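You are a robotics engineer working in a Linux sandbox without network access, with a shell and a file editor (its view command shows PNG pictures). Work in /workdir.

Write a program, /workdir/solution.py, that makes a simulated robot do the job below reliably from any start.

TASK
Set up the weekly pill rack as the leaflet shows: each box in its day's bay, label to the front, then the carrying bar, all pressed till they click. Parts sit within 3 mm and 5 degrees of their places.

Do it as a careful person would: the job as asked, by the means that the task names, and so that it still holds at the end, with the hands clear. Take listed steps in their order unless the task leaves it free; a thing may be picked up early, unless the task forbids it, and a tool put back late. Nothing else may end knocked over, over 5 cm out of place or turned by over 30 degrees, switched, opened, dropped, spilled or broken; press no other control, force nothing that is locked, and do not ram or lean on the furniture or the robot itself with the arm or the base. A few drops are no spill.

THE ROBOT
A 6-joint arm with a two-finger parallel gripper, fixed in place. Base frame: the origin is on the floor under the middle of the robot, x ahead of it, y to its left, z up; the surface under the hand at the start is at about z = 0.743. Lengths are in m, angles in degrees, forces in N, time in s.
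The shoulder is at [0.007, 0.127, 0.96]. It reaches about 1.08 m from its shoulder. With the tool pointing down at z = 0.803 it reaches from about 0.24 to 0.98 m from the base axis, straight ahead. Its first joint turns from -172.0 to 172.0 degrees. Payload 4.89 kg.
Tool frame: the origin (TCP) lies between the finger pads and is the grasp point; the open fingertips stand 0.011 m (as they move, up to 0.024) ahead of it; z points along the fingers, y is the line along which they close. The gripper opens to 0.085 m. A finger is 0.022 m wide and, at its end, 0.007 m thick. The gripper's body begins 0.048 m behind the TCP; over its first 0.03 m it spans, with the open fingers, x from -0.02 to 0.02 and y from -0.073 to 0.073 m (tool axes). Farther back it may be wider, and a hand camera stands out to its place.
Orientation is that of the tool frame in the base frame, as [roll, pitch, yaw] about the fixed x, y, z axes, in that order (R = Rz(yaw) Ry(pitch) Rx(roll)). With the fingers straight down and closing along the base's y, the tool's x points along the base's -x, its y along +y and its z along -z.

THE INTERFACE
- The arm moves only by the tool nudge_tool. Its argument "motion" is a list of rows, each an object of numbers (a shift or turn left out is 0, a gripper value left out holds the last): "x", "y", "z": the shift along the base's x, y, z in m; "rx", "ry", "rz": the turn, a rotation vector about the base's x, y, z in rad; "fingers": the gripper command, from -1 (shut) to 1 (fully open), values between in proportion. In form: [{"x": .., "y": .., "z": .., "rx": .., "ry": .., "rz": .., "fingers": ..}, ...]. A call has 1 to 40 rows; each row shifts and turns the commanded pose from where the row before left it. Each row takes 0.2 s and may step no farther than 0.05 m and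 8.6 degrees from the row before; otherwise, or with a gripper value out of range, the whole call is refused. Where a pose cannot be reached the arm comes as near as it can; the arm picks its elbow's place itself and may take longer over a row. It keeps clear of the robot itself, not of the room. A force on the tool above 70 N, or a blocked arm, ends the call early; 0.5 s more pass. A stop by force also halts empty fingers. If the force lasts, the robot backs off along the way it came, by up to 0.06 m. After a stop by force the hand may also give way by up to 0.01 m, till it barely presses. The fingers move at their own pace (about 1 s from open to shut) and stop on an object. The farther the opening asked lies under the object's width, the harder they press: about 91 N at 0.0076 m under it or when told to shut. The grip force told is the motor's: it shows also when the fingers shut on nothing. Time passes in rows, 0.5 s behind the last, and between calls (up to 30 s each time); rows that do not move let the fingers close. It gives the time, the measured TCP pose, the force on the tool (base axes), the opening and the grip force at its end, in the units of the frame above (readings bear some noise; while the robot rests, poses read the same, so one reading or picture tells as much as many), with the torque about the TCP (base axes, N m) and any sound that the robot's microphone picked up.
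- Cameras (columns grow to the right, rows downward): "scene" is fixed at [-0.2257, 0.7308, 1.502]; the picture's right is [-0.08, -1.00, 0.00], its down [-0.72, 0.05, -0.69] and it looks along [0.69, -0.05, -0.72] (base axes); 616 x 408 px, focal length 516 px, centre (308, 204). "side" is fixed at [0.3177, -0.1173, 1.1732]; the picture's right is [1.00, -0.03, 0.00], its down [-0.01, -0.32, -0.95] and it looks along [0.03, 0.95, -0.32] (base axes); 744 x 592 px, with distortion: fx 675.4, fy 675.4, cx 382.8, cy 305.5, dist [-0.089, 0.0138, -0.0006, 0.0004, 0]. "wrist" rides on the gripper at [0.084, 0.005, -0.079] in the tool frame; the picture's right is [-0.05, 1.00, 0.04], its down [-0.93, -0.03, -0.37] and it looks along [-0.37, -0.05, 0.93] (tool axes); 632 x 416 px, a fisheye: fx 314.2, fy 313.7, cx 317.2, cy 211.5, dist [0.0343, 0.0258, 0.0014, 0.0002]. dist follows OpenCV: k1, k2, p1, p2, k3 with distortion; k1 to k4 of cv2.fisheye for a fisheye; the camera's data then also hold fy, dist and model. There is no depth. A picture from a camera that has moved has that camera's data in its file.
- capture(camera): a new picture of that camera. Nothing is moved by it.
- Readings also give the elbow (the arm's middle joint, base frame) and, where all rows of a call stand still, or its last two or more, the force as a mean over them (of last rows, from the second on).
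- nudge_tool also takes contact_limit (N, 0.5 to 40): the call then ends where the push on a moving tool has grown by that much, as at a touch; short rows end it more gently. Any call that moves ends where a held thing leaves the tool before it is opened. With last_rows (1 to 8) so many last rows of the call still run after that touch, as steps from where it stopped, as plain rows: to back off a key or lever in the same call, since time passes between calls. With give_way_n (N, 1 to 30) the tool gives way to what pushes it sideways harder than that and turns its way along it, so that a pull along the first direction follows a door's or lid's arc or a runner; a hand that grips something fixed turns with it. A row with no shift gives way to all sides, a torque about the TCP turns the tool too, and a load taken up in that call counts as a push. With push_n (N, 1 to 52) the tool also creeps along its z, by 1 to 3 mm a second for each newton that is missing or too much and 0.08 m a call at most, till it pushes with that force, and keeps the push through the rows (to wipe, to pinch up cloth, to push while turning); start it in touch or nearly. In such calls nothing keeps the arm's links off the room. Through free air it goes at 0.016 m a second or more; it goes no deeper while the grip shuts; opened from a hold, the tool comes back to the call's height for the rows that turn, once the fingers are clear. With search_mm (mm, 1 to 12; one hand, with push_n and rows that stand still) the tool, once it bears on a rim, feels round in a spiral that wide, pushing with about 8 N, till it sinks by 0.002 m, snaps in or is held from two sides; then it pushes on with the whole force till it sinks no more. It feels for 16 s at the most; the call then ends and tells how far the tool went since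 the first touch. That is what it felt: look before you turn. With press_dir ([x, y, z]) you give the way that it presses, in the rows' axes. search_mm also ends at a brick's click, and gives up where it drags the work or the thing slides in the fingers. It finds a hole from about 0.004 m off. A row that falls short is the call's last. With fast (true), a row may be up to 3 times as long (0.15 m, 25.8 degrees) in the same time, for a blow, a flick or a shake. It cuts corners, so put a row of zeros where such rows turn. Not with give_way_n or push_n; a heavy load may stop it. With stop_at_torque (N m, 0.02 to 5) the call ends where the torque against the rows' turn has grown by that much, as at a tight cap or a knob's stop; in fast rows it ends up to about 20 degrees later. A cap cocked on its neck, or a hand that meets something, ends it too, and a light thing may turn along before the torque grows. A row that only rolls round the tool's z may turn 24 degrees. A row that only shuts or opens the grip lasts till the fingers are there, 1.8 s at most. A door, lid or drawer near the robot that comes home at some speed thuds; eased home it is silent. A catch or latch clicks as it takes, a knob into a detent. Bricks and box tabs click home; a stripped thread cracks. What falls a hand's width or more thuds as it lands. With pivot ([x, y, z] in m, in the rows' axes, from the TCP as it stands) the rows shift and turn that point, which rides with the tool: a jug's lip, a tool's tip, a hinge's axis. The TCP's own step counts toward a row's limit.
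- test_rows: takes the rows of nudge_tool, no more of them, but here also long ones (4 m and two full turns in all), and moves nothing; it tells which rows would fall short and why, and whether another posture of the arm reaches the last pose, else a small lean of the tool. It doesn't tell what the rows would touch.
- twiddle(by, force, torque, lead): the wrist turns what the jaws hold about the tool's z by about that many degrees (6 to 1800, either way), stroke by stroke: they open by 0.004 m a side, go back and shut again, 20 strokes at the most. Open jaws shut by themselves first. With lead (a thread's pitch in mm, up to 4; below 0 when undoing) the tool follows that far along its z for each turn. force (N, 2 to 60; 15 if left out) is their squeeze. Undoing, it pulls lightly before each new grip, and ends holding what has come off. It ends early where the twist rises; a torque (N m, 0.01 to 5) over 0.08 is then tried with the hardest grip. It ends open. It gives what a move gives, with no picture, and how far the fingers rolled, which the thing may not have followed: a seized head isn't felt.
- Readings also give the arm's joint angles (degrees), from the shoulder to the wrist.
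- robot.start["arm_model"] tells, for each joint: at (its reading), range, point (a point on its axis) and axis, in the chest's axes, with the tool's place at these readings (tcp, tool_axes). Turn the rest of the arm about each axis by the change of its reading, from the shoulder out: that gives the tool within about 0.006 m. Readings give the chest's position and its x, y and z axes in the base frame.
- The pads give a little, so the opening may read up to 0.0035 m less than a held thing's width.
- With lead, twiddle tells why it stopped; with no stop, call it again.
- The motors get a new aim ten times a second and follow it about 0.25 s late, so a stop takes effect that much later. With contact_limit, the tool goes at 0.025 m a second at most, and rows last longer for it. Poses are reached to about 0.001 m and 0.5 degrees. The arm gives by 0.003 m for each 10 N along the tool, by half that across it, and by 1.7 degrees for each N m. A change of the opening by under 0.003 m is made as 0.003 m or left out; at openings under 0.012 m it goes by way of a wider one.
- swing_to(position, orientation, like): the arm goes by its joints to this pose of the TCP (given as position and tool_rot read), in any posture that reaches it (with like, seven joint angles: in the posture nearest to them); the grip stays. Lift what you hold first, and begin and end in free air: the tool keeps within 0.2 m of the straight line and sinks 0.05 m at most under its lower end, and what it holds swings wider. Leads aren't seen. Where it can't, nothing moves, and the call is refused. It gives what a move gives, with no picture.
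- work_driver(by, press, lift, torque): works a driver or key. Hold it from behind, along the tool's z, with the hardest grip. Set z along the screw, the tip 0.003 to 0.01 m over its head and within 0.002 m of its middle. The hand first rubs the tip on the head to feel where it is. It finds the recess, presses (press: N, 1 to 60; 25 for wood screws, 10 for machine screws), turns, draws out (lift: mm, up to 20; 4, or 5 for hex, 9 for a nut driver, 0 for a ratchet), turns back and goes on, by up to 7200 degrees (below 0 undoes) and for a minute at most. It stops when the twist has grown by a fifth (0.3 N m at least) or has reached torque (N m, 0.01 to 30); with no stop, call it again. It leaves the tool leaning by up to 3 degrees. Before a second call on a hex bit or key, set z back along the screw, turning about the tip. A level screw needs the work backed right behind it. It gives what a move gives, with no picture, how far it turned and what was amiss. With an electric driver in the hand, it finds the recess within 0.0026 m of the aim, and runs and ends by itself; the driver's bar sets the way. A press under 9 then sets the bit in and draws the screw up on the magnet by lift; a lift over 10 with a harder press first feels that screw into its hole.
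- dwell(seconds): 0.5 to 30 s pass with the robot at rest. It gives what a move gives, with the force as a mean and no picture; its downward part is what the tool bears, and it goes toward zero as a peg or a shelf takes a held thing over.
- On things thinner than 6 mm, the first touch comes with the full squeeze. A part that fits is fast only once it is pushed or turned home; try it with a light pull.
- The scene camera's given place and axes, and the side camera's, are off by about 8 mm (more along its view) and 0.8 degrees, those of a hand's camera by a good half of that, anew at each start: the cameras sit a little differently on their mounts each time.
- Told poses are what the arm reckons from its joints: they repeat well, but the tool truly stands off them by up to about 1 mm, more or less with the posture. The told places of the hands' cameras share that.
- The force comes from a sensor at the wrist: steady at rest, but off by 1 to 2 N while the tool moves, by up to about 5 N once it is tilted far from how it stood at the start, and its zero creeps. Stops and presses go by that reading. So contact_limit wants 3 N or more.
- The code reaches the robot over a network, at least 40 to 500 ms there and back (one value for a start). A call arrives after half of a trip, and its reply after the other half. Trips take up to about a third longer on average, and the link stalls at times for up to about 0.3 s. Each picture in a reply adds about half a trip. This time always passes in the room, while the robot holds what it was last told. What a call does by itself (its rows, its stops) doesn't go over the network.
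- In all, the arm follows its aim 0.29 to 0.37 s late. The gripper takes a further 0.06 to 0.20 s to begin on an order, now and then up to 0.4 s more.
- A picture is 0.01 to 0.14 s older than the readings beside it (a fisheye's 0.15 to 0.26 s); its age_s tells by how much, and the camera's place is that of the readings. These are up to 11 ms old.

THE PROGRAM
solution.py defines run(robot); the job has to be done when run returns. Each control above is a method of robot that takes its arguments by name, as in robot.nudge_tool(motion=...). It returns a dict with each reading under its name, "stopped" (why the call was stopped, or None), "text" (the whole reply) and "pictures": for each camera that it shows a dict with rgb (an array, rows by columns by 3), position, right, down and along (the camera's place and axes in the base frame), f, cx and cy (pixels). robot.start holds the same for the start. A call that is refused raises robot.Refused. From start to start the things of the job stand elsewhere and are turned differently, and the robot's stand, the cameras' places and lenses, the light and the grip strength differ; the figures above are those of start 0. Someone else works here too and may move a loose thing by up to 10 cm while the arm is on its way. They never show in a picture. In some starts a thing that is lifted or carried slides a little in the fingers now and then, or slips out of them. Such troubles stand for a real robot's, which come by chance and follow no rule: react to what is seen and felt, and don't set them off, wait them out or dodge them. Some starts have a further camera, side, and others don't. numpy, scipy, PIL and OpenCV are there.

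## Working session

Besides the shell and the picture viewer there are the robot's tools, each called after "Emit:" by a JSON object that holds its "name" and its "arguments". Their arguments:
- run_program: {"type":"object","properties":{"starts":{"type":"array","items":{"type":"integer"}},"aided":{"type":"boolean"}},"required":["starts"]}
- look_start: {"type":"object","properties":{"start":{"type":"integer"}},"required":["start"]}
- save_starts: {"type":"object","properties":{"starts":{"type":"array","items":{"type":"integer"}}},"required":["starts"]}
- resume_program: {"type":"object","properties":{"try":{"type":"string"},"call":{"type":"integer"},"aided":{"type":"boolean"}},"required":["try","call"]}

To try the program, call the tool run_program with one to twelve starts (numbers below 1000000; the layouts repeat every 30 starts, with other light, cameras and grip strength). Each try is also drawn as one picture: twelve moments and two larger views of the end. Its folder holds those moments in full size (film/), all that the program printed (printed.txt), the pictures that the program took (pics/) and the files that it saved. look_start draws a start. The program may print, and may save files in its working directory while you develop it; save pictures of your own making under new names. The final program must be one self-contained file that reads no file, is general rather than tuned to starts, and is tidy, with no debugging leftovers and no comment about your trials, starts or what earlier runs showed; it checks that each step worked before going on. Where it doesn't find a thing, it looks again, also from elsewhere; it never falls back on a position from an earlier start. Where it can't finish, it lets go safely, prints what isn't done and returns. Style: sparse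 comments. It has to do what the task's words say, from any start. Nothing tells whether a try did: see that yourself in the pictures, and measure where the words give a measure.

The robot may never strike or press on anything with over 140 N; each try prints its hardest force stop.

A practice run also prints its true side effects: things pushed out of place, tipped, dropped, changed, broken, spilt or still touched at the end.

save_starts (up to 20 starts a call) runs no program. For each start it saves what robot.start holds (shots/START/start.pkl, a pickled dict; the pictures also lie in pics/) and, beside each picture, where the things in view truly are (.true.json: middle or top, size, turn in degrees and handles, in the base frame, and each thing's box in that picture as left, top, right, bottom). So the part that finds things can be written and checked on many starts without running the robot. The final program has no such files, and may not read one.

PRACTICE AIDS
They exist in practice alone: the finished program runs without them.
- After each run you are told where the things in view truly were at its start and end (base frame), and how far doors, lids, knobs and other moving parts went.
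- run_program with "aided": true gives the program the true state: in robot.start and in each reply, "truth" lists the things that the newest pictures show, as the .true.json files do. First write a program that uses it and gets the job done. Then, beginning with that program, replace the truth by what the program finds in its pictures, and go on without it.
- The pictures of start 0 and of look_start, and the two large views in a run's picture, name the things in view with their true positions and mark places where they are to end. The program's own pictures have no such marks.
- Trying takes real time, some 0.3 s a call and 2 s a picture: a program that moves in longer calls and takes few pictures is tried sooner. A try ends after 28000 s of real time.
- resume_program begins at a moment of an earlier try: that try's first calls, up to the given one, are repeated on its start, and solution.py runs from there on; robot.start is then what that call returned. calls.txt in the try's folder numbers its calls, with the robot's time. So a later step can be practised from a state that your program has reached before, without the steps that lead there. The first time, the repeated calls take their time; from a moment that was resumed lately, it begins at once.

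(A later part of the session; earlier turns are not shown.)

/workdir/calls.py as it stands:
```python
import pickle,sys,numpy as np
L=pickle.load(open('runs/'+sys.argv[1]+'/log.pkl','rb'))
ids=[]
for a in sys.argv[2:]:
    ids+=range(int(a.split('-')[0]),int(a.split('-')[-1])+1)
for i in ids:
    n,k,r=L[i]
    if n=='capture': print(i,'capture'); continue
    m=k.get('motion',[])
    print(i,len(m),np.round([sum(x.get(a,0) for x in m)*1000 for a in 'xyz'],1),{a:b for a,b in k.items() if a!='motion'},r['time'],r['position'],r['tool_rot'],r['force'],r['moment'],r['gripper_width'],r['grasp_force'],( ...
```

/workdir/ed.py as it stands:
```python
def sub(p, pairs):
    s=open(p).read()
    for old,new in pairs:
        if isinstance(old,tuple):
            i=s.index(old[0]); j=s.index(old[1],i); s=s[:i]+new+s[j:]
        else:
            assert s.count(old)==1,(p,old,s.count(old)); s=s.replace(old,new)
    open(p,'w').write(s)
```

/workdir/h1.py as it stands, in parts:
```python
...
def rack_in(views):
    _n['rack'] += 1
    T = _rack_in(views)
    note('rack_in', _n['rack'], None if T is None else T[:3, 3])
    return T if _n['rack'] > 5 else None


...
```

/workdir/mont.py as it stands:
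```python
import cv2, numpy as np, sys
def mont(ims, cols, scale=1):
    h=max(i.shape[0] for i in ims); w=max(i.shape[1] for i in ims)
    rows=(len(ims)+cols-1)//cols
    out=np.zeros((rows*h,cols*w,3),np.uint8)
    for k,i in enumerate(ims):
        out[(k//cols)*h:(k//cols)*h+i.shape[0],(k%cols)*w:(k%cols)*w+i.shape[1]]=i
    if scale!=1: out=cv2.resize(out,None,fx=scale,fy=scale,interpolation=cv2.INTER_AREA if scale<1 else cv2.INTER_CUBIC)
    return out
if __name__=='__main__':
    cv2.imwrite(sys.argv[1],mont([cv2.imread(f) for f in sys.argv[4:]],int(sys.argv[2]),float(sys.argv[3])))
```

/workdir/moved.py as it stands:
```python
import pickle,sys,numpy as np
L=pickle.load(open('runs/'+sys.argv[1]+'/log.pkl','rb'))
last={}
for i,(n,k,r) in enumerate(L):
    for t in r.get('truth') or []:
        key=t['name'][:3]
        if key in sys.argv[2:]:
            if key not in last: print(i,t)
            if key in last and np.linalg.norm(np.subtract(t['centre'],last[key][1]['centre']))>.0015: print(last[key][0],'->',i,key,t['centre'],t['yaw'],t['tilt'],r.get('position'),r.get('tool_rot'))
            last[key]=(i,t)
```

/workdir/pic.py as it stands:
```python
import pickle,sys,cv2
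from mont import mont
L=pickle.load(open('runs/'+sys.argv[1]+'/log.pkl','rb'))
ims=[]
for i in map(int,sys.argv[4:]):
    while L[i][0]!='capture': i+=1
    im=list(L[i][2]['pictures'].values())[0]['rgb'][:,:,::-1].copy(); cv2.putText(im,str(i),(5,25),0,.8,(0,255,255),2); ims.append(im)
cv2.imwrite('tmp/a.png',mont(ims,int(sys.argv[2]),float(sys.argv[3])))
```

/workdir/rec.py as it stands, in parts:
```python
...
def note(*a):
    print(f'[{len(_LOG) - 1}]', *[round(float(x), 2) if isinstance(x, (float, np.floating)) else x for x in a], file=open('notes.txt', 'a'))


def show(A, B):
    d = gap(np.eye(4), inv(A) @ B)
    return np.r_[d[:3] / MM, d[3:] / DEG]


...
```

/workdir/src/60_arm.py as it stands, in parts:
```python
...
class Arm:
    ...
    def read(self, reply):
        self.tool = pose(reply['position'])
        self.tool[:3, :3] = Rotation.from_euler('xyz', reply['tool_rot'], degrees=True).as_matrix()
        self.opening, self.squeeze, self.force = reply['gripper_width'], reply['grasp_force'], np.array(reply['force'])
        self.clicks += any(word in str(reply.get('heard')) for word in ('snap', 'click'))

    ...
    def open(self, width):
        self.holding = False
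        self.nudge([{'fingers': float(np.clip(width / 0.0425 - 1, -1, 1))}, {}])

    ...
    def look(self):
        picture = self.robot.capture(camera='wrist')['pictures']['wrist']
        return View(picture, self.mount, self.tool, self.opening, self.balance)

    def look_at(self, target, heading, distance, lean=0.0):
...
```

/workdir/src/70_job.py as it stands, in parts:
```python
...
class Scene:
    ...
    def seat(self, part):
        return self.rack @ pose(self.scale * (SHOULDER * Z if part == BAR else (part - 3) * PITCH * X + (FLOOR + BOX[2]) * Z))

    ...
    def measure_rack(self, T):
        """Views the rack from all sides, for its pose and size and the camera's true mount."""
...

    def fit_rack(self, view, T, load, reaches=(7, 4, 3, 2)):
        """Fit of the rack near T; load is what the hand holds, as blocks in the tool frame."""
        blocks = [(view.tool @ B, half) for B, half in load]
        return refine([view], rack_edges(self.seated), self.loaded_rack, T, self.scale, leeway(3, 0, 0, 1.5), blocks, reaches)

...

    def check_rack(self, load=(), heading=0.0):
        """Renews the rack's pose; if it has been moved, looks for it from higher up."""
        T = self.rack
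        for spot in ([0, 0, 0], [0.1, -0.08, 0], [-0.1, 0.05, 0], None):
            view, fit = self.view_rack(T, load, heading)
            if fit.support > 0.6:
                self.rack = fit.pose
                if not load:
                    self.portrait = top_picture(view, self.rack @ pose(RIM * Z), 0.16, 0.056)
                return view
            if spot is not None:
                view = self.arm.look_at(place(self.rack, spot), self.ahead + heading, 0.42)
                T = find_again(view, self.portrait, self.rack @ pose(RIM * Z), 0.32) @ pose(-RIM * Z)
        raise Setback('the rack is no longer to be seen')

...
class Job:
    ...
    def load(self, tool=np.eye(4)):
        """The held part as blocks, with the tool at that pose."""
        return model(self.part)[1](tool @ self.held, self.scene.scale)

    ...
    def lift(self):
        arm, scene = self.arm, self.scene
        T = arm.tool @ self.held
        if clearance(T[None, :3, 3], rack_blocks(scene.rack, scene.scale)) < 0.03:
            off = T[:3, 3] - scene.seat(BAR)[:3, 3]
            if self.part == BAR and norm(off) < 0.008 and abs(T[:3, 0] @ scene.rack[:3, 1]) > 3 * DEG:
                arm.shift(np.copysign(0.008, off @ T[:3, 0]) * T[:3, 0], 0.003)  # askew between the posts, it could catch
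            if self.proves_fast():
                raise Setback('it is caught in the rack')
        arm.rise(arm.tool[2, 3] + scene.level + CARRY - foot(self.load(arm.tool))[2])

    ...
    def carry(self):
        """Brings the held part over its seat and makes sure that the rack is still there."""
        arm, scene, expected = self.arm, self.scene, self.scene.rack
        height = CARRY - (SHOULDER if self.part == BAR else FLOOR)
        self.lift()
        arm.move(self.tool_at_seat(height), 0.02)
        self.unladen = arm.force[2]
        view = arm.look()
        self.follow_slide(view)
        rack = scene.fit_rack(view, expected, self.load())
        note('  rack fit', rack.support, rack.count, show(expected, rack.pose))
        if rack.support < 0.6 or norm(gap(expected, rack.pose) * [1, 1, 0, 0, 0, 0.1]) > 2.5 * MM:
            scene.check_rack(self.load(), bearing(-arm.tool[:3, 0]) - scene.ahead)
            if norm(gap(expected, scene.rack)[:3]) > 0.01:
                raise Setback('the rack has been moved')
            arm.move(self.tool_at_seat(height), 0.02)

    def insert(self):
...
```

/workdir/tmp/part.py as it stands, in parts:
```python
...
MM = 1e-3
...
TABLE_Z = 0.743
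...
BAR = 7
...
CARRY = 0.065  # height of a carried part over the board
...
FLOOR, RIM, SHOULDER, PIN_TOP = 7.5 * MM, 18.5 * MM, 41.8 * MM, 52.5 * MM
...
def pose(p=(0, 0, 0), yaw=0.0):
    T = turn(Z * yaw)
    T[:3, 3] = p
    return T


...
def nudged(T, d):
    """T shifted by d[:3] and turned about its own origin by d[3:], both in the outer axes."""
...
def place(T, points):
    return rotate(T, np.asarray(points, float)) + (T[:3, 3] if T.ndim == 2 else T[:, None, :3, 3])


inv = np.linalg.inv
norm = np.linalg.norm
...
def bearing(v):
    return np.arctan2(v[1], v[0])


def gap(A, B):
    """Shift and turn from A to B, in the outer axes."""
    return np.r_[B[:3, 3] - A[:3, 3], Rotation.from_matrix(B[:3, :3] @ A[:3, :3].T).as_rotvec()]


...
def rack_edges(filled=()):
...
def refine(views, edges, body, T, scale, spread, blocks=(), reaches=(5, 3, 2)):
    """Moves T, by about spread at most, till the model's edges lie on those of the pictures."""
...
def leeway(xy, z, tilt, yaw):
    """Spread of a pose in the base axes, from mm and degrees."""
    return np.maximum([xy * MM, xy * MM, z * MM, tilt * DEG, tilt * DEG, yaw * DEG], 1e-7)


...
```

```bash
cd /workdir && for r in 20 13; do echo == $r; grep -h "rack_in" runs/018_start$r/notes.txt | tr '\n' ' '; echo; grep -A6 "DRAG" runs/018_start$r/notes.txt | grep "DRAG\|examined"| cut -c1-120;  sed -n '/carrying bar/,$p' runs/018_start$r/notes.txt | grep "DROP\|examined\|SETB\|heard\|seated\|rack" | cut -c1-120; python moved.py 018_start$r wei gre | cut -c1-150; done
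```

```text
== 20
[0] rack_in 1 [0.43 0.62 0.78] [4] rack_in 2 [0.43 0.62 0.78] [7] rack_in 3 [0.41 0.64 0.78] [10] rack_in 4 [0.41 0.64 0.78] [13] rack_in 5 [0.39 0.65 0.76] [16] rack_in 6 [0.41 0.64 0.78] [18] rack_in 7 [0.4  0.64 0.75] 
[45]  DRAG [-33.83   8.98  -0.  ] [-0.  0. -1.] 10.0
[59]  examined 0.91 278 [-246.25   70.87   15.84] [ 0. -0.  1.]
[117]  DRAG [-17.58  30.27  -0.  ] [-0.  0. -1.] 10.0
[132]  examined 0.93 286 [-188.61    2.83   16.1 ] [-0. -0.  1.]
[188]  DRAG [-24.83  24.66  -0.  ] [-0.  0. -1.] 10.0
[202]  examined 0.88 270 [-250.1   -21.18   16.01] [ 0. -0.  1.]
[297]  examined 0.95 584 [ -5.76 124.18   0.1 ] [ 0. -0.  1.]
[309] DROP
[310] SETBACK it slipped out of the fingers
[314]   rack view 0.81 134 [ 0.06 -0.22  0.   -0.   -0.   -0.03]
[320]  examined 0.93 569 [ 0.95  3.21 39.5 ] [ 0. -0.  1.]
[330] DROP
[331] SETBACK it slipped out of the fingers
[335]   rack view 0.87 143 [ 0.08  0.11  0.   -0.    0.    0.04]
[341]  examined 0.95 582 [-0.11  6.93 39.5 ] [ 0.   -0.01  1.  ]
[356]   rack fit 0.93 52 [ 0.5  -0.04 -0.    0.    0.   -0.01]
[361]    heard snap
[373]   rack view 0.97 156 [-0.02  0.19  0.   -0.   -0.    0.01]
[373]  seated 0.94 253 [ 0.36  0.05 -0.29  0.02  0.23  0.  ]
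0 {'name': 'weighted week rack', 'centre': [0.389, 0.635, 0.78], 'size': [0.306, 0.082, 0.053], 'yaw': -45.0, 'tilt': 0, 'foot_top_z': [0.753, 0.806]}
0 {'name': 'grey project board', 'centre': [0.425, 0.671, 0.749], 'size': [0.556, 0.232, 0.008], 'yaw': -45.0, 'tilt': 0, 'foot_top_z': [0.745, 0.753]
== 13
[0] rack_in 1 [0.46 0.5  0.77] [4] rack_in 2 None [7] rack_in 3 [0.47 0.51 0.77] [10] rack_in 4 [0.46 0.51 0.77] [13] rack_in 5 [0.45 0.49 0.76] [16] rack_in 6 [0.46 0.51 0.77] [18] rack_in 7 [0.47 0.51 0.77] 
[45]  DRAG [  0.39 -35.     0.  ] [-0.  0. -1.] 10.0
[58]  examined 0.89 272 [-194.97   60.52   16.29] [-0.  0.  1.]
[120]  DRAG [-24.36  25.13  -0.  ] [-0.  0. -1.] 10.0
[135]  examined 0.87 265 [-270.32  130.72   16.19] [ 0. -0.  1.]
[222]  DRAG [ -0.52 -35.    -0.  ] [-0.  0. -1.] 10.0
[236]  examined 0.82 252 [254.71 -57.29  16.25] [ 0. -0.  1.]
[353]  examined 0.92 566 [  6.24 120.33   0.81] [-0.   -0.01  1.  ]
[362] SETBACK it slipped out of the fingers
[366]   rack view 0.97 161 [ 0.13  0.11  0.   -0.    0.   -0.01]
[372]  examined 0.95 582 [ 4.96 97.5   0.73] [-0.   -0.01  1.  ]
[382] DROP
[383] SETBACK it slipped out of the fingers
[387]   rack view 0.77 128 [ 0.2  -0.21 -0.   -0.    0.    0.06]
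[393]  examined 0.91 553 [-0.37 -0.36 44.56] [-0.   -0.01  1.  ]
[408]   rack fit 0.8 70 [ 0.45 -0.8  -0.    0.   -0.   -0.08]
[416]    heard snap
[427]   rack view 0.96 156 [-5.25 -0.81 -0.   -0.    0.   -0.08]
[427]  seated 0.92 267 [-0.06 -0.11 -0.01  0.28  0.13 -0.05]
0 {'name': 'weighted week rack', 'centre': [0.455, 0.504, 0.779], 'size': [0.31, 0.083, 0.054], 'yaw': -46.0, 'tilt': 0, 'foot_top_z': [0.752, 0.806]}
0 {'name': 'grey project board', 'centre': [0.497, 0.545, 0.748], 'size': [0.575, 0.27, 0.008], 'yaw': -46.0, 'tilt': 0, 'foot_top_z': [0.744, 0.752]}
403 -> 404 wei [0.451, 0.507, 0.779] -44.0 0 [0.4567, 0.5149, 0.8395] [179.9, 0.3, 144.9]
403 -> 404 gre [0.492, 0.548, 0.748] -45.0 0 [0.4567, 0.5149, 0.8395] [179.9, 0.3, 144.9]
```

```bash
cd /workdir && python calls.py 018_start13 402-416 | cut -c1-210;  awk -F'[][]' '$2>=393' runs/018_start13/notes.txt | cut -c1-130; python pic.py 018_start13 3 0.7 391 403 408
```

```text
402 2 [0 0 0] {} 886.0 [0.4619, 0.5113, 0.839] [-180.0, 0.1, 145.0] [-0.2, 0.1, -0.3] [-0.02, -0.02, 0.0] 0.0132 25.2  
403 capture
404 5 [-6.6  4.6 -0. ] {} 889.2 [0.4567, 0.5149, 0.8395] [179.9, 0.3, 144.9] [4.7, -3.2, 0.2] [-0.11, -0.13, 0.01] 0.0132 25.2  
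405 5 [0. 0. 5.] {} 891.2 [0.4553, 0.5164, 0.844] [179.8, 0.1, 144.9] [-0.7, 0.0, -1.5] [0.01, -0.09, 0.0] 0.0132 25.2  
406 5 [ 0.   0.  16.1] {} 893.3 [0.4549, 0.5158, 0.8603] [179.8, 0.1, 144.9] [-0.1, -0.1, -1.5] [0.02, -0.01, -0.01] 0.0132 24.9  
407 5 [ 7.6 -4.8  0.1] {} 895.3 [0.4624, 0.5114, 0.8605] [-179.7, -0.3, 136.2] [-0.6, 0.5, -1.3] [-0.05, -0.07, 0.01] 0.0132 25.1  
408 capture
409 3 [ 0.1 -0.4 -6.3] {} 897.8 [0.4623, 0.5102, 0.8538] [180.0, -0.1, 135.7] [-0.5, 0.4, -1.0] [-0.08, -0.05, 0.02] 0.0132 24.8  
410 3 [0.1 0.6 0.3] {} 899.4 [0.4625, 0.5115, 0.8545] [180.0, -0.1, 136.0] [-0.3, 0.0, -0.8] [0.0, -0.04, 0.01] 0.0132 24.8  
411 3 [-0.  -0.3 -0.2] {} 901.1 [0.4624, 0.5115, 0.8542] [180.0, -0.1, 136.0] [-0.5, 0.2, -0.4] [-0.02, -0.07, 0.0] 0.0132 24.9  
412 3 [ 0.1 -0.3  0. ] {} 902.7 [0.4626, 0.5106, 0.8538] [180.0, -0.1, 136.0] [-0.8, 0.1, -1.3] [-0.01, -0.11, 0.01] 0.0132 24.9  
413 13 [ -0.1   0.4 -21.6] {'contact_limit': 4} 904.6 [0.4627, 0.5109, 0.8485] [180.0, 0.0, 136.0] [-0.3, 0.3, -0.2] [-0.03, -0.1, 0.02] 0.0132 25.1 stopped in row 6: the force on the tool changed by as much a 
414 11 [ -0.2   0.1 -16.3] {'contact_limit': 4} 906.0 [0.4627, 0.5109, 0.8485] [180.0, 0.0, 136.0] [-0.1, 0.3, -0.2] [0.0, -0.03, 0.01] 0.0132 25.1 stopped in row 3: the force on the tool changed by as much a 
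415 11 [ -0.2   0.1 -16.3] {'contact_limit': 4} 907.6 [0.4626, 0.5109, 0.8485] [180.0, 0.0, 136.0] [-0.2, 0.5, 0.1] [-0.04, -0.05, 0.0] 0.0132 25.0 stopped in row 3: the force on the tool changed by as much a 
416 6 [0 0 0] {'push_n': 12, 'search_mm': 4} 919.0 [0.4576, 0.5144, 0.8361] [-179.7, 0.0, 135.7] [-1.1, 0.2, 1.1] [0.04, -0.11, 0.01] 0.0132 24.8 stopped in row 6: it sank and bears again, or is held from t sna
[393]  examined 0.91 553 [-0.37 -0.36 44.56] [-0.   -0.01  1.  ]
[393]  grip 0.03 13.04 13.0 [ 0.    0.01 -1.  ] False
[396]  above 0.84 0.6 93 [ 0.07 -0.13 -0.21  0.35  0.01 -0.  ]
[396]    truth-est (tool axes) [-0.45 -0.14 -0.07] 0
[402]  grasped 12.96 25.2 [ 0.22  0.   42.37]
[403]  in hand 0.78 58 [0.01 0.19 0.54] [ 0.5  -0.   -0.08]
[403]    truth-est (tool axes) [-0.49 -0.19 -0.06] 0
[408]  in hand 0.71 49 [-0.01 -0.42 -0.34] [ 0.41 -0.   -0.07]
[408]    truth-est (tool axes) [-0.36 -0.46  0.44] 0
[408]   rack fit 0.8 70 [ 0.45 -0.8  -0.    0.   -0.   -0.08]
[413]  lowered [ -0.19   0.06 -11.27   0.    -0.13  -0.02] [-0.3  0.3 -0.2]
[414]  lowered [ -0.19   0.06 -11.27   0.    -0.13  -0.02] [-0.1  0.3 -0.2]
[415]  lowered [ -0.12  -0.01 -11.27   0.    -0.13  -0.02] [-0.2  0.5  0.1]
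[416]    heard snap
[416]    STOPPED stopped in row 6: it sank and bears again, or is held from two sides; the commanded pose is now the measured one
[416]  SEARCHED [ 5.88 -0.96  1.14  0.3  -0.13  0.28] [-1.1  0.2  1.1]
[421]  touch 1.17
[422]  press 15 [-3.3 -0.1 14.3] 0.77 1
[424]    STOPPED stopped in row 3: the held thing left the tool; the commanded pose is now the measured one
[427]   rack view 0.96 156 [-5.25 -0.81 -0.   -0.    0.   -0.08]
[427]  seated 0.92 267 [-0.06 -0.11 -0.01  0.28  0.13 -0.05]
```

View /workdir/tmp/a.png

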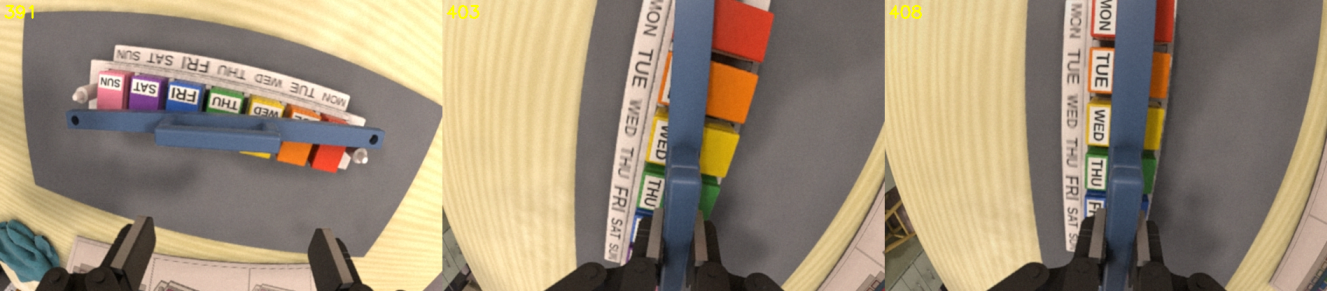

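```bash
cd /workdir && python - <<'E'
from ed import sub
sub('src/70_job.py',[
("norm(off) < 0.008 and abs(","norm(off) < 0.008 and off[2] < 0 and abs("),
(("    def fit_rack(self","    def check_rack"),
'''    def fit_rack(self, view, T, load, span=0):
        """Fit of the rack near T, also tried up to span (mm) along it; load is what the hand holds."""
        blocks = [(view.tool @ B, half) for B, half in load]
        edges, spread = rack_edges(self.seated), leeway(3, 0, 0, 1.5)
        fit = refine([view], edges, self.loaded_rack, T, self.scale, spread, blocks, (7, 4, 3, 2))
        shifted = [refine([view], edges, self.loaded_rack, fit.pose @ pose(x * MM * X), self.scale, spread, blocks, (4, 2))
                   for x in range(-span, span + 1, 3) if fit.support < 0.87]
        return max([fit, *shifted], key=lambda other: other.support + 0.05 * (other is fit))

    def view_rack(self, T, load, heading):
        for _ in range(2):
            view = self.arm.look_at(place(T, RIM * Z), bearing(T[:3, 1]) + heading, 0.2)
            fit = self.fit_rack(view, T, load, 111)
            note('  rack view', fit.support, fit.count, show(self.rack, fit.pose))
            if fit.support < 0.6 or norm(gap(T, fit.pose)[:3]) < 0.015:
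                break
            T = fit.pose
        return view, fit

'''),
("scene.fit_rack(view, expected, self.load())","scene.fit_rack(view, expected, self.load(), 12)"),
("load, span=0)","load, span)"),
])
E
cat src/*.py rec.py > tmp/full.py; cat > t_rf.py <<'E'
import sys,pickle,glob,re,time,os
sys.path.insert(0,'tmp')
import full
from full import *
full.note=lambda *a:None
class Fake:
    Refused=RuntimeError
    def __init__(s,L): s.L=L; s.i=0; s.start=L[0][2]
    def __getattr__(s,n):
        def f(**k):
            s.i+=1
            assert s.L[s.i][0]==n,(s.i,n)
            return s.L[s.i][2]
        return f
L=pickle.load(open('runs/018_start13/log.pkl','rb'))
r=Fake(L); job=Job(r); r.i=16; job.arm.read(L[14][2])
T=rack_in([job.arm.look_at(np.r_[.46,.51,TABLE_Z],0.83,0.42)]); print(job.scene.measure_rack(T))
sc=job.scene; sc.seated=set(range(7)); job.arm.read(L[407][2]); r.i=407; v=job.arm.look()
job.part=BAR; job.held=inv(job.arm.tool)@nudged(sc.seat(BAR),Z*(CARRY-SHOULDER))
for span in (0,12):
    t=time.time(); f=sc.fit_rack(v,sc.rack,job.load(),span); print(f.support,f.count,show(sc.rack,f.pose),time.time()-t)
E
python t_rf.py
```

```text
True
0.8045977011494253 70 [-0.1   0.18 -0.    0.   -0.    1.53] 0.04201197624206543
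0.9534883720930233 82 [-5.63  0.02 -0.    0.   -0.    1.54] 0.1442887783050537
```

```bash
cd /workdir && cat > h2.py <<'E'


# harness: an unexpected error while a part is held
_carry = Job.carry


def _bad(self):
    _carry(self)
    if self.part == 1:
        raise ValueError('test')


Job.carry = _bad
E
cat src/*.py rec.py h2.py > solution.py
```

```text
(no output)
```

Emit:
{"name": "run_program", "arguments": {"starts": [6], "aided": true}}

```text
start 6: the program ran to its end; ended at 165 s after 80 calls; force stops 0; side effects: none; picture: runs/019_start6/film.png
truly, at the start (base frame, m): monday pill box middle [0.346, 0.687, 0.771], turned 148.0 degrees; tuesday pill box middle [0.755, 0.342, 0.771], turned 115.0 degrees; wednesday pill box middle [0.355, 0.615, 0.771], turned 174.0 degrees; thursday pill box middle [0.473, 0.685, 0.771], turned -12.0 degrees; friday pill box middle [0.733, 0.396, 0.771], turned 83.0 degrees; saturday pill box middle [0.42, 0.727, 0.771], turned 53.0 degrees; sunday pill box middle [0.663, 0.271, 0.771], turned -21.0 degrees; carrying bar middle [0.607, 0.561, 0.778], turned 129.0 degrees; weighted week rack middle [0.512, 0.471, 0.782], turned -50.0 degrees; grey project board middle [0.555, 0.507, 0.752], turned -50.0 degrees
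truly, at the end (base frame, m): monday pill box middle [0.451, 0.561, 0.779], turned -50.0 degrees; tuesday pill box middle [0.474, 0.533, 0.78], turned -51.0 degrees; wednesday pill box middle [0.355, 0.615, 0.771], turned 174.0 degrees; thursday pill box middle [0.473, 0.685, 0.771], turned -12.0 degrees; friday pill box middle [0.733, 0.397, 0.771], turned 83.0 degrees; saturday pill box middle [0.42, 0.727, 0.771], turned 53.0 degrees; sunday pill box middle [0.663, 0.271, 0.771], turned -21.0 degrees; carrying bar middle [0.607, 0.561, 0.778], turned 129.0 degrees; weighted week rack middle [0.513, 0.472, 0.782], turned -50.0 degrees; grey project board middle [0.555, 0.507, 0.752], turned -50.0 degrees; pill rack leaflet middle [0.758, 0.678, 0.881], turned -53.0 degrees
Stopped: test
Not done: Tuesday box, Wednesday box, Thursday box, Friday box, Saturday box, Sunday box, carrying bar
```

```bash
cd /workdir && cat src/*.py rec.py > solution.py
```

```text
(no output)
```

Emit:
{"name": "run_program", "arguments": {"starts": [3008,4029,5021,6012,7004,8025,9016,10007,11028,12019,13010,14001]}}

```text
start 3008: the program ran to its end; ended at 642 s after 322 calls; force stops 0; side effects: none; picture: runs/020_start3008/film.png
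truly, at the start (base frame, m): monday pill box middle [0.331, 0.799, 0.765], turned 88.0 degrees; tuesday pill box middle [0.435, 0.82, 0.765], turned 140.0 degrees; wednesday pill box middle [0.731, 0.506, 0.765], turned 160.0 degrees; thursday pill box middle [0.348, 0.743, 0.765], turned 117.0 degrees; friday pill box middle [0.674, 0.444, 0.765], turned -56.0 degrees; saturday pill box middle [0.683, 0.548, 0.765], turned -62.0 degrees; sunday pill box middle [0.415, 0.885, 0.765], turned 68.0 degrees; carrying bar middle [0.59, 0.703, 0.771], turned 132.0 degrees
truly, at the end (base frame, m): monday pill box middle [0.43, 0.705, 0.773], turned -49.0 degrees; tuesday pill box middle [0.454, 0.679, 0.773], turned -49.0 degrees; wednesday pill box middle [0.478, 0.652, 0.773], turned -48.0 degrees; thursday pill box middle [0.502, 0.625, 0.773], turned -49.0 degrees; friday pill box middle [0.527, 0.598, 0.773], turned -48.0 degrees; saturday pill box middle [0.551, 0.571, 0.773], turned -48.0 degrees; sunday pill box middle [0.575, 0.544, 0.773], turned -48.0 degrees; carrying bar middle [0.502, 0.625, 0.814], turned 132.0 degrees; weighted week rack middle [0.496, 0.619, 0.776], turned -48.0 degrees; grey project board middle [0.535, 0.654, 0.745], turned -48.0 degrees; pill rack leaflet middle [0.725, 0.863, 0.873], turned -52.0 degrees
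Thursday box: the fingers did not get hold of it
All seven boxes and the carrying bar have clicked home.

start 4029: the program ran to its end; ended at 658 s after 337 calls; force stops 0; side effects: none; picture: runs/020_start4029/film.png
truly, at the start (base frame, m): monday pill box middle [0.382, 0.723, 0.769], turned -57.0 degrees; tuesday pill box middle [0.519, 0.764, 0.769], turned -105.0 degrees; wednesday pill box middle [0.763, 0.459, 0.769], turned 118.0 degrees; thursday pill box middle [0.832, 0.443, 0.769], turned -152.0 degrees; friday pill box middle [0.729, 0.335, 0.769], turned -113.0 degrees; saturday pill box middle [0.479, 0.824, 0.769], turned -19.0 degrees; sunday pill box middle [0.426, 0.666, 0.769], turned -129.0 degrees; carrying bar middle [0.672, 0.612, 0.775], turned 128.0 degrees
truly, at the end (base frame, m): monday pill box middle [0.504, 0.618, 0.777], turned -49.0 degrees; tuesday pill box middle [0.528, 0.591, 0.777], turned -49.0 degrees; wednesday pill box middle [0.551, 0.565, 0.777], turned -49.0 degrees; thursday pill box middle [0.574, 0.538, 0.777], turned -49.0 degrees; friday pill box middle [0.597, 0.511, 0.777], turned -49.0 degrees; saturday pill box middle [0.62, 0.485, 0.777], turned -49.0 degrees; sunday pill box middle [0.643, 0.458, 0.777], turned -49.0 degrees; carrying bar middle [0.574, 0.538, 0.817], turned 131.0 degrees; weighted week rack middle [0.567, 0.532, 0.78], turned -49.0 degrees; grey project board middle [0.61, 0.57, 0.749], turned -49.0 degrees; pill rack leaflet middle [0.792, 0.793, 0.878], turned -56.0 degrees
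Thursday box: it is no longer where it was seen
All seven boxes and the carrying bar have clicked home.

start 5021: the program ran to its end; ended at 617 s after 288 calls; force stops 0; side effects: none; picture: runs/020_start5021/film.png
truly, at the start (base frame, m): monday pill box middle [0.773, 0.38, 0.762], turned 141.0 degrees; tuesday pill box middle [0.433, 0.76, 0.762], turned 34.0 degrees; wednesday pill box middle [0.341, 0.684, 0.762], turned 45.0 degrees; thursday pill box middle [0.487, 0.708, 0.762], turned -43.0 degrees; friday pill box middle [0.398, 0.646, 0.762], turned 120.0 degrees; saturday pill box middle [0.74, 0.439, 0.762], turned -41.0 degrees; sunday pill box middle [0.684, 0.315, 0.762], turned -19.0 degrees; carrying bar middle [0.608, 0.587, 0.768], turned 129.0 degrees
truly, at the end (base frame, m): monday pill box middle [0.457, 0.59, 0.77], turned -48.0 degrees; tuesday pill box middle [0.48, 0.564, 0.77], turned -48.0 degrees; wednesday pill box middle [0.503, 0.539, 0.77], turned -48.0 degrees; thursday pill box middle [0.526, 0.513, 0.77], turned -48.0 degrees; friday pill box middle [0.549, 0.488, 0.77], turned -48.0 degrees; saturday pill box middle [0.572, 0.462, 0.77], turned -49.0 degrees; sunday pill box middle [0.595, 0.437, 0.77], turned -48.0 degrees; carrying bar middle [0.526, 0.513, 0.809], turned 132.0 degrees; weighted week rack middle [0.52, 0.507, 0.772], turned -48.0 degrees; grey project board middle [0.562, 0.546, 0.743], turned -48.0 degrees; pill rack leaflet middle [0.79, 0.758, 0.872], turned -31.0 degrees
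All seven boxes and the carrying bar have clicked home.

start 6012: the program ran to its end; ended at 612 s after 270 calls; force stops 0; side effects: none; picture: runs/020_start6012/film.png
truly, at the start (base frame, m): monday pill box middle [0.664, 0.562, 0.758], turned -77.0 degrees; tuesday pill box middle [0.681, 0.506, 0.758], turned -164.0 degrees; wednesday pill box middle [0.343, 0.813, 0.758], turned 171.0 degrees; thursday pill box middle [0.644, 0.419, 0.758], turned 142.0 degrees; friday pill box middle [0.19, 0.772, 0.758], turned -71.0 degrees; saturday pill box middle [0.288, 0.865, 0.758], turned 90.0 degrees; sunday pill box middle [0.275, 0.762, 0.758], turned -42.0 degrees; carrying bar middle [0.496, 0.692, 0.764], turned 144.0 degrees
truly, at the end (base frame, m): monday pill box middle [0.337, 0.68, 0.766], turned -39.0 degrees; tuesday pill box middle [0.365, 0.658, 0.766], turned -39.0 degrees; wednesday pill box middle [0.393, 0.635, 0.766], turned -39.0 degrees; thursday pill box middle [0.421, 0.613, 0.766], turned -39.0 degrees; friday pill box middle [0.449, 0.59, 0.766], turned -39.0 degrees; saturday pill box middle [0.477, 0.567, 0.766], turned -39.0 degrees; sunday pill box middle [0.505, 0.545, 0.766], turned -39.0 degrees; carrying bar middle [0.421, 0.613, 0.807], turned 141.0 degrees; weighted week rack middle [0.415, 0.605, 0.768], turned -39.0 degrees; grey project board middle [0.451, 0.649, 0.738], turned -39.0 degrees; pill rack leaflet middle [0.557, 0.937, 0.867], turned -31.0 degrees
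All seven boxes and the carrying bar have clicked home.

start 7004: the program ran to its end; ended at 591 s after 311 calls; force stops 0; side effects: none; picture: runs/020_start7004/film.png
truly, at the start (base frame, m): monday pill box middle [0.293, 0.789, 0.764], turned -148.0 degrees; tuesday pill box middle [0.357, 0.885, 0.764], turned 107.0 degrees; wednesday pill box middle [0.697, 0.463, 0.764], turned 94.0 degrees; thursday pill box middle [0.344, 0.756, 0.764], turned 130.0 degrees; friday pill box middle [0.416, 0.848, 0.764], turned 58.0 degrees; saturday pill box middle [0.756, 0.529, 0.764], turned 26.0 degrees; sunday pill box middle [0.701, 0.582, 0.764], turned -7.0 degrees; carrying bar middle [0.569, 0.74, 0.77], turned 134.0 degrees
truly, at the end (base frame, m): monday pill box middle [0.429, 0.716, 0.772], turned -42.0 degrees; tuesday pill box middle [0.454, 0.693, 0.772], turned -42.0 degrees; wednesday pill box middle [0.479, 0.67, 0.772], turned -42.0 degrees; thursday pill box middle [0.505, 0.647, 0.772], turned -42.0 degrees; friday pill box middle [0.53, 0.624, 0.772], turned -42.0 degrees; saturday pill box middle [0.556, 0.6, 0.772], turned -42.0 degrees; sunday pill box middle [0.581, 0.577, 0.772], turned -42.0 degrees; carrying bar middle [0.505, 0.647, 0.811], turned 138.0 degrees; weighted week rack middle [0.499, 0.64, 0.775], turned -42.0 degrees; grey project board middle [0.535, 0.68, 0.745], turned -42.0 degrees; pill rack leaflet middle [0.653, 0.949, 0.873], turned -51.0 degrees
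All seven boxes and the carrying bar have clicked home.

start 8025: the program ran to its end; ended at 579 s after 278 calls; force stops 0; side effects: none; picture: runs/020_start8025/film.png
truly, at the start (base frame, m): monday pill box middle [0.263, 0.885, 0.76], turned -81.0 degrees; tuesday pill box middle [0.231, 0.72, 0.76], turned 9.0 degrees; wednesday pill box middle [0.62, 0.584, 0.76], turned -143.0 degrees; thursday pill box middle [0.229, 0.787, 0.76], turned -31.0 degrees; friday pill box middle [0.311, 0.821, 0.76], turned -99.0 degrees; saturday pill box middle [0.562, 0.442, 0.76], turned 84.0 degrees; sunday pill box middle [0.676, 0.54, 0.76], turned -120.0 degrees; carrying bar middle [0.471, 0.705, 0.766], turned 142.0 degrees
truly, at the end (base frame, m): monday pill box middle [0.32, 0.695, 0.767], turned -40.0 degrees; tuesday pill box middle [0.346, 0.673, 0.767], turned -40.0 degrees; wednesday pill box middle [0.373, 0.651, 0.767], turned -40.0 degrees; thursday pill box middle [0.399, 0.629, 0.767], turned -40.0 degrees; friday pill box middle [0.426, 0.607, 0.767], turned -40.0 degrees; saturday pill box middle [0.452, 0.584, 0.767], turned -40.0 degrees; sunday pill box middle [0.478, 0.562, 0.767], turned -40.0 degrees; carrying bar middle [0.399, 0.629, 0.807], turned 140.0 degrees; weighted week rack middle [0.393, 0.622, 0.77], turned -40.0 degrees; grey project board middle [0.426, 0.661, 0.74], turned -40.0 degrees; pill rack leaflet middle [0.613, 0.902, 0.869], turned -41.0 degrees
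All seven boxes and the carrying bar have clicked home.

start 9016: the program ran to its end; ended at 606 s after 296 calls; force stops 0; side effects: none; picture: runs/020_start9016/film.png
truly, at the start (base frame, m): monday pill box middle [0.347, 0.888, 0.754], turned -49.0 degrees; tuesday pill box middle [0.396, 0.827, 0.754], turned 2.0 degrees; wednesday pill box middle [0.683, 0.506, 0.754], turned 2.0 degrees; thursday pill box middle [0.729, 0.457, 0.754], turned 130.0 degrees; friday pill box middle [0.611, 0.42, 0.754], turned 24.0 degrees; saturday pill box middle [0.305, 0.747, 0.754], turned 131.0 degrees; sunday pill box middle [0.262, 0.797, 0.754], turned -16.0 degrees; carrying bar middle [0.549, 0.702, 0.76], turned 134.0 degrees; weighted week rack middle [0.456, 0.601, 0.765], turned -49.0 degrees; grey project board middle [0.497, 0.637, 0.735], turned -49.0 degrees
truly, at the end (base frame, m): monday pill box middle [0.396, 0.685, 0.762], turned -48.0 degrees; tuesday pill box middle [0.418, 0.659, 0.762], turned -48.0 degrees; wednesday pill box middle [0.441, 0.634, 0.762], turned -49.0 degrees; thursday pill box middle [0.463, 0.608, 0.762], turned -48.0 degrees; friday pill box middle [0.486, 0.582, 0.762], turned -49.0 degrees; saturday pill box middle [0.508, 0.556, 0.762], turned -49.0 degrees; sunday pill box middle [0.531, 0.53, 0.762], turned -49.0 degrees; carrying bar middle [0.463, 0.608, 0.801], turned 131.0 degrees; weighted week rack middle [0.457, 0.602, 0.765], turned -49.0 degrees; grey project board middle [0.498, 0.638, 0.735], turned -49.0 degrees; pill rack leaflet middle [0.662, 0.916, 0.864], turned -55.0 degrees
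All seven boxes and the carrying bar have clicked home.

start 10007: the program ran to its end; ended at 680 s after 365 calls; force stops 0; side effects: none; picture: runs/020_start10007/film.png
truly, at the start (base frame, m): monday pill box middle [0.722, 0.359, 0.759], turned 76.0 degrees; tuesday pill box middle [0.668, 0.405, 0.759], turned -55.0 degrees; wednesday pill box middle [0.412, 0.736, 0.759], turned -37.0 degrees; thursday pill box middle [0.345, 0.631, 0.759], turned 159.0 degrees; friday pill box middle [0.463, 0.707, 0.759], turned -73.0 degrees; saturday pill box middle [0.325, 0.683, 0.759], turned 120.0 degrees; sunday pill box middle [0.661, 0.29, 0.759], turned -77.0 degrees; carrying bar middle [0.595, 0.58, 0.765], turned -39.0 degrees; weighted week rack middle [0.483, 0.481, 0.77], turned -50.0 degrees
truly, at the end (base frame, m): monday pill box middle [0.424, 0.567, 0.767], turned -50.0 degrees; tuesday pill box middle [0.446, 0.54, 0.767], turned -50.0 degrees; wednesday pill box middle [0.468, 0.514, 0.767], turned -50.0 degrees; thursday pill box middle [0.491, 0.487, 0.767], turned -50.0 degrees; friday pill box middle [0.513, 0.46, 0.767], turned -50.0 degrees; saturday pill box middle [0.535, 0.434, 0.767], turned -50.0 degrees; sunday pill box middle [0.557, 0.407, 0.767], turned -50.0 degrees; carrying bar middle [0.491, 0.487, 0.807], turned -50.0 degrees; weighted week rack middle [0.484, 0.481, 0.77], turned -50.0 degrees; grey project board middle [0.527, 0.518, 0.74], turned -50.0 degrees; pill rack leaflet middle [0.733, 0.758, 0.868], turned -35.0 degrees
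Monday box: it slipped out of the fingers
Monday box: it slipped out of the fingers
All seven boxes and the carrying bar have clicked home.

start 11028: the program ran to its end; ended at 718 s after 321 calls; force stops 0; side effects: none; picture: runs/020_start11028/film.png
truly, at the start (base frame, m): monday pill box middle [0.611, 0.569, 0.756], turned -117.0 degrees; tuesday pill box middle [0.225, 0.789, 0.756], turned -65.0 degrees; wednesday pill box middle [0.649, 0.526, 0.756], turned -35.0 degrees; thursday pill box middle [0.281, 0.759, 0.756], turned 148.0 degrees; friday pill box middle [0.32, 0.88, 0.756], turned -97.0 degrees; saturday pill box middle [0.383, 0.828, 0.756], turned 128.0 degrees; sunday pill box middle [0.573, 0.437, 0.756], turned 2.0 degrees; carrying bar middle [0.527, 0.703, 0.762], turned 153.0 degrees
truly, at the end (base frame, m): monday pill box middle [0.344, 0.701, 0.763], turned -44.0 degrees; tuesday pill box middle [0.369, 0.677, 0.763], turned -45.0 degrees; wednesday pill box middle [0.394, 0.652, 0.763], turned -44.0 degrees; thursday pill box middle [0.418, 0.628, 0.763], turned -45.0 degrees; friday pill box middle [0.443, 0.604, 0.763], turned -44.0 degrees; saturday pill box middle [0.468, 0.58, 0.763], turned -44.0 degrees; sunday pill box middle [0.492, 0.555, 0.763], turned -44.0 degrees; carrying bar middle [0.418, 0.628, 0.803], turned 136.0 degrees; weighted week rack middle [0.412, 0.622, 0.766], turned -44.0 degrees; grey project board middle [0.451, 0.66, 0.736], turned -44.0 degrees; pill rack leaflet middle [0.606, 0.916, 0.865], turned -36.0 degrees
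Friday box: the fingers did not get hold of it
All seven boxes and the carrying bar have clicked home.

start 12019: the program ran to its end; ended at 565 s after 258 calls; force stops 0; side effects: none; picture: runs/020_start12019/film.png
truly, at the start (base frame, m): monday pill box middle [0.556, 0.533, 0.76], turned -54.0 degrees; tuesday pill box middle [0.32, 0.804, 0.76], turned 110.0 degrees; wednesday pill box middle [0.631, 0.484, 0.76], turned 128.0 degrees; thursday pill box middle [0.55, 0.417, 0.76], turned -33.0 degrees; friday pill box middle [0.186, 0.761, 0.76], turned 101.0 degrees; saturday pill box middle [0.241, 0.848, 0.76], turned -84.0 degrees; sunday pill box middle [0.239, 0.724, 0.76], turned -43.0 degrees; carrying bar middle [0.479, 0.693, 0.767], turned 140.0 degrees
truly, at the end (base frame, m): monday pill box middle [0.306, 0.677, 0.768], turned -46.0 degrees; tuesday pill box middle [0.331, 0.651, 0.768], turned -46.0 degrees; wednesday pill box middle [0.356, 0.624, 0.768], turned -46.0 degrees; thursday pill box middle [0.381, 0.598, 0.768], turned -46.0 degrees; friday pill box middle [0.406, 0.571, 0.768], turned -46.0 degrees; saturday pill box middle [0.431, 0.545, 0.768], turned -46.0 degrees; sunday pill box middle [0.457, 0.519, 0.768], turned -46.0 degrees; carrying bar middle [0.381, 0.598, 0.81], turned 134.0 degrees; weighted week rack middle [0.374, 0.591, 0.771], turned -46.0 degrees; grey project board middle [0.415, 0.63, 0.74], turned -46.0 degrees; pill rack leaflet middle [0.576, 0.927, 0.868], turned -32.0 degrees
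All seven boxes and the carrying bar have clicked home.

start 13010: the program ran to its end; ended at 585 s after 315 calls; force stops 0; side effects: none; picture: runs/020_start13010/film.png
truly, at the start (base frame, m): monday pill box middle [0.27, 0.867, 0.769], turned -22.0 degrees; tuesday pill box middle [0.599, 0.585, 0.769], turned -47.0 degrees; wednesday pill box middle [0.264, 0.777, 0.769], turned -21.0 degrees; thursday pill box middle [0.58, 0.44, 0.769], turned -77.0 degrees; friday pill box middle [0.205, 0.807, 0.769], turned -52.0 degrees; saturday pill box middle [0.333, 0.841, 0.769], turned 128.0 degrees; sunday pill box middle [0.643, 0.54, 0.769], turned 1.0 degrees; carrying bar middle [0.479, 0.734, 0.775], turned 141.0 degrees; weighted week rack middle [0.389, 0.635, 0.78], turned -45.0 degrees; grey project board middle [0.425, 0.671, 0.749], turned -45.0 degrees
truly, at the end (base frame, m): monday pill box middle [0.32, 0.719, 0.777], turned -45.0 degrees; tuesday pill box middle [0.346, 0.694, 0.777], turned -45.0 degrees; wednesday pill box middle [0.371, 0.669, 0.777], turned -45.0 degrees; thursday pill box middle [0.396, 0.644, 0.777], turned -45.0 degrees; friday pill box middle [0.421, 0.619, 0.777], turned -45.0 degrees; saturday pill box middle [0.446, 0.594, 0.777], turned -45.0 degrees; sunday pill box middle [0.472, 0.569, 0.777], turned -45.0 degrees; carrying bar middle [0.396, 0.644, 0.818], turned 135.0 degrees; weighted week rack middle [0.39, 0.638, 0.78], turned -45.0 degrees; grey project board middle [0.425, 0.672, 0.749], turned -45.0 degrees; pill rack leaflet middle [0.586, 0.836, 0.878], turned -45.0 degrees
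Thursday box: it slipped out of the fingers
All seven boxes and the carrying bar have clicked home.

start 14001: the program ran to its end; ended at 1207 s after 607 calls; force stops 0; side effects: none; picture: runs/020_start14001/film.png
truly, at the start (base frame, m): monday pill box middle [0.392, 0.851, 0.757], turned -121.0 degrees; tuesday pill box middle [0.656, 0.463, 0.757], turned 132.0 degrees; wednesday pill box middle [0.3, 0.772, 0.757], turned -84.0 degrees; thursday pill box middle [0.716, 0.548, 0.757], turned 67.0 degrees; friday pill box middle [0.351, 0.92, 0.757], turned -159.0 degrees; saturday pill box middle [0.281, 0.836, 0.757], turned 73.0 degrees; sunday pill box middle [0.662, 0.569, 0.757], turned -34.0 degrees; carrying bar middle [0.555, 0.725, 0.763], turned 135.0 degrees
truly, at the end (base frame, m): monday pill box middle [0.303, 0.634, 0.757], turned -44.0 degrees; tuesday pill box middle [0.327, 0.61, 0.757], turned -43.0 degrees; wednesday pill box middle [0.352, 0.586, 0.757], turned -44.0 degrees; thursday pill box middle [0.377, 0.562, 0.757], turned -44.0 degrees; friday pill box middle [0.402, 0.539, 0.757], turned -44.0 degrees; saturday pill box middle [0.427, 0.515, 0.757], turned -44.0 degrees; sunday pill box middle [0.451, 0.491, 0.757], turned -44.0 degrees; carrying bar middle [0.327, 0.511, 0.755], turned -44.0 degrees; grey project board middle [0.498, 0.686, 0.738], turned -44.0 degrees; weighted week rack middle [0.371, 0.556, 0.76], turned -44.0 degrees; pill rack leaflet middle [0.688, 0.892, 0.867], turned -40.0 degrees
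Sunday box: it slipped out of the fingers
carrying bar: it does not sit in the fingers as it should
carrying bar: the rack is no longer to be seen
carrying bar: the rack is no longer to be seen
carrying bar: the rack is no longer to be seen
carrying bar: the rack is no longer to be seen
carrying bar: the rack is no longer to be seen
carrying bar: the rack is no longer to be seen
carrying bar: the rack is no longer to be seen
carrying bar: the rack is no longer to be seen
carrying bar: the rack is no longer to be seen
carrying bar: the rack is no longer to be seen
carrying bar: the rack is no longer to be seen
carrying bar: the rack is no longer to be seen
carrying bar: the rack is no longer to be seen
carrying bar: the rack is no longer to be seen
carrying bar: the rack is no longer to be seen
Stopped: the rack is no longer to be seen
Not done: carrying bar
```

```bash
cd /workdir && sed -n '/Sunday box/,$p' runs/020_start14001/notes.txt | grep -v " day " | head -52 | cut -c1-140
```

```text
[257] Sunday box
[259]  grip 0.02 48.12 13.0 [ 0.  0. -1.] False
[262]  above 0.96 0.94 96 [-0.08 -0.21  0.28  0.    0.    0.12]
[268]  grasped 49.38 47.5 [-0.32 -0.   21.82]
[269]  in hand 0.95 69 [ 0.   -0.06  0.08] [ 0.01  0.   -0.08]
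[271]    STOPPED stopped in row 8: the held thing left the tool; the commanded pose is now the measured one
[271] SETBACK it slipped out of the fingers
[275]   rack view 0.9 169 [-0.08  0.21  0.    0.   -0.    0.01]
[283]  examined 0.92 280 [112.57  44.41  25.83] [ 0.   -0.58  0.81]
[283]  grip 1.16 27.82 13.0 [ 0.26 -0.   -0.97] [-0.34 -0.   -0.94]
[286]  above 0.92 0.96 98 [ 0.06 -0.25  0.03 -0.04 -0.02  0.06]
[288]  grasped 28.79 42.8 [ 0.14 -0.   23.82]
[293]  set aside -7.42
[306]  examined 0.88 269 [   0.29 -200.05    7.25] [ 0. -0.  1.]
[306]  grip 0.03 48.12 13.0 [ 0.  0. -1.] False
[309]  above 0.85 0.76 78 [ 0.01  0.01 -0.06 -0.    0.   -0.  ]
[311]  grasped 49.38 43.1 [ 0.22  0.   22.04]
[312]  in hand 0.94 73 [0.   0.42 0.42] [-0.12  0.   -0.02]
[315]  in hand 0.79 62 [0.   0.13 0.42] [ 0.1   0.   -0.02]
[315]   rack fit 0.88 75 [ 1.34  0.09  0.    0.   -0.    0.02]
[317]  in hand 0.86 63 [0.   0.05 0.01] [-0.05  0.    0.09]
[322]  lowered [ 0.46 -0.52 -1.54  0.1   0.1   0.31] [-0.2 -0.5  2.4]
[327]  touch 1.89
[328]  press 15 [-0.8 -1.1 14.9] 1.69 0
[329]  press 25 [-2.6 -2.5 24.7] 1.59 0
[330]  press 35 [-2.4 -2.5 34.3] 1.39 0
[331]  press 45 [-5.5 -3.4 45.9] 1.59 0
[332]    heard snap
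[332]  press 52 [-3.1 -2.8 51.7] 0.59 1
[334]    STOPPED stopped in row 3: the held thing left the tool; the commanded pose is now the measured one
[338]   rack view 0.98 163 [-0.01  0.15  0.   -0.    0.    0.08]
[338]  seated 0.89 64 [ 0.67  0.16 -0.55  0.06  0.32 -0.92]
[338] carrying bar
[344]  examined 0.9 550 [ 14.35 111.06   0.15] [-0. -0.  1.]
[344]  grip 0.03 12.49 13.0 [ 0. -0. -1.] False
[347]  above 0.89 0.86 171 [-0.1   0.01  0.02  0.    0.   -0.03]
[353]  grasped 13.32 40.6 [ 0.35  0.   41.06]
[354]  in hand 0.86 63 [ 0.   -0.03  0.57] [ 0.2 -0.   0. ]
[357]  in hand 0.49 36 [ 0.   -0.18 -1.52] [ 0.45  0.   -0.18]
[357]  in hand 0.51 36 [-2.07 -0.3  -1.74] [0.09 5.42 0.56]
[357] SETBACK it does not sit in the fingers as it should
[361]  set aside 13.96
[369]   rack view 0.0 0 [-0.  0.  0. -0. -0. -0.]
[373]   rack view 0.29 49 [   2.24 -130.75   -0.      0.     -0.      0.52]
[377]   rack view 0.4 68 [  -5.65 -131.19   -0.      0.      0.      0.56]
[381]   rack view 0.08 13 [-296.31   -7.42    0.      0.      0.    -61.82]
[381] SETBACK the rack is no longer to be seen
[384]   rack view 0.0 0 [-0.  0.  0. -0. -0. -0.]
[388]   rack view 0.35 58 [  -5.44 -130.86   -0.      0.     -0.      0.53]
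[392]   rack view 0.34 57 [  -5.55 -130.92   -0.      0.     -0.      0.55]
[396]   rack view 0.07 11 [-295.92   -7.28   -0.      0.      0.    -62.35]
[396] SETBACK the rack is no longer to be seen
```

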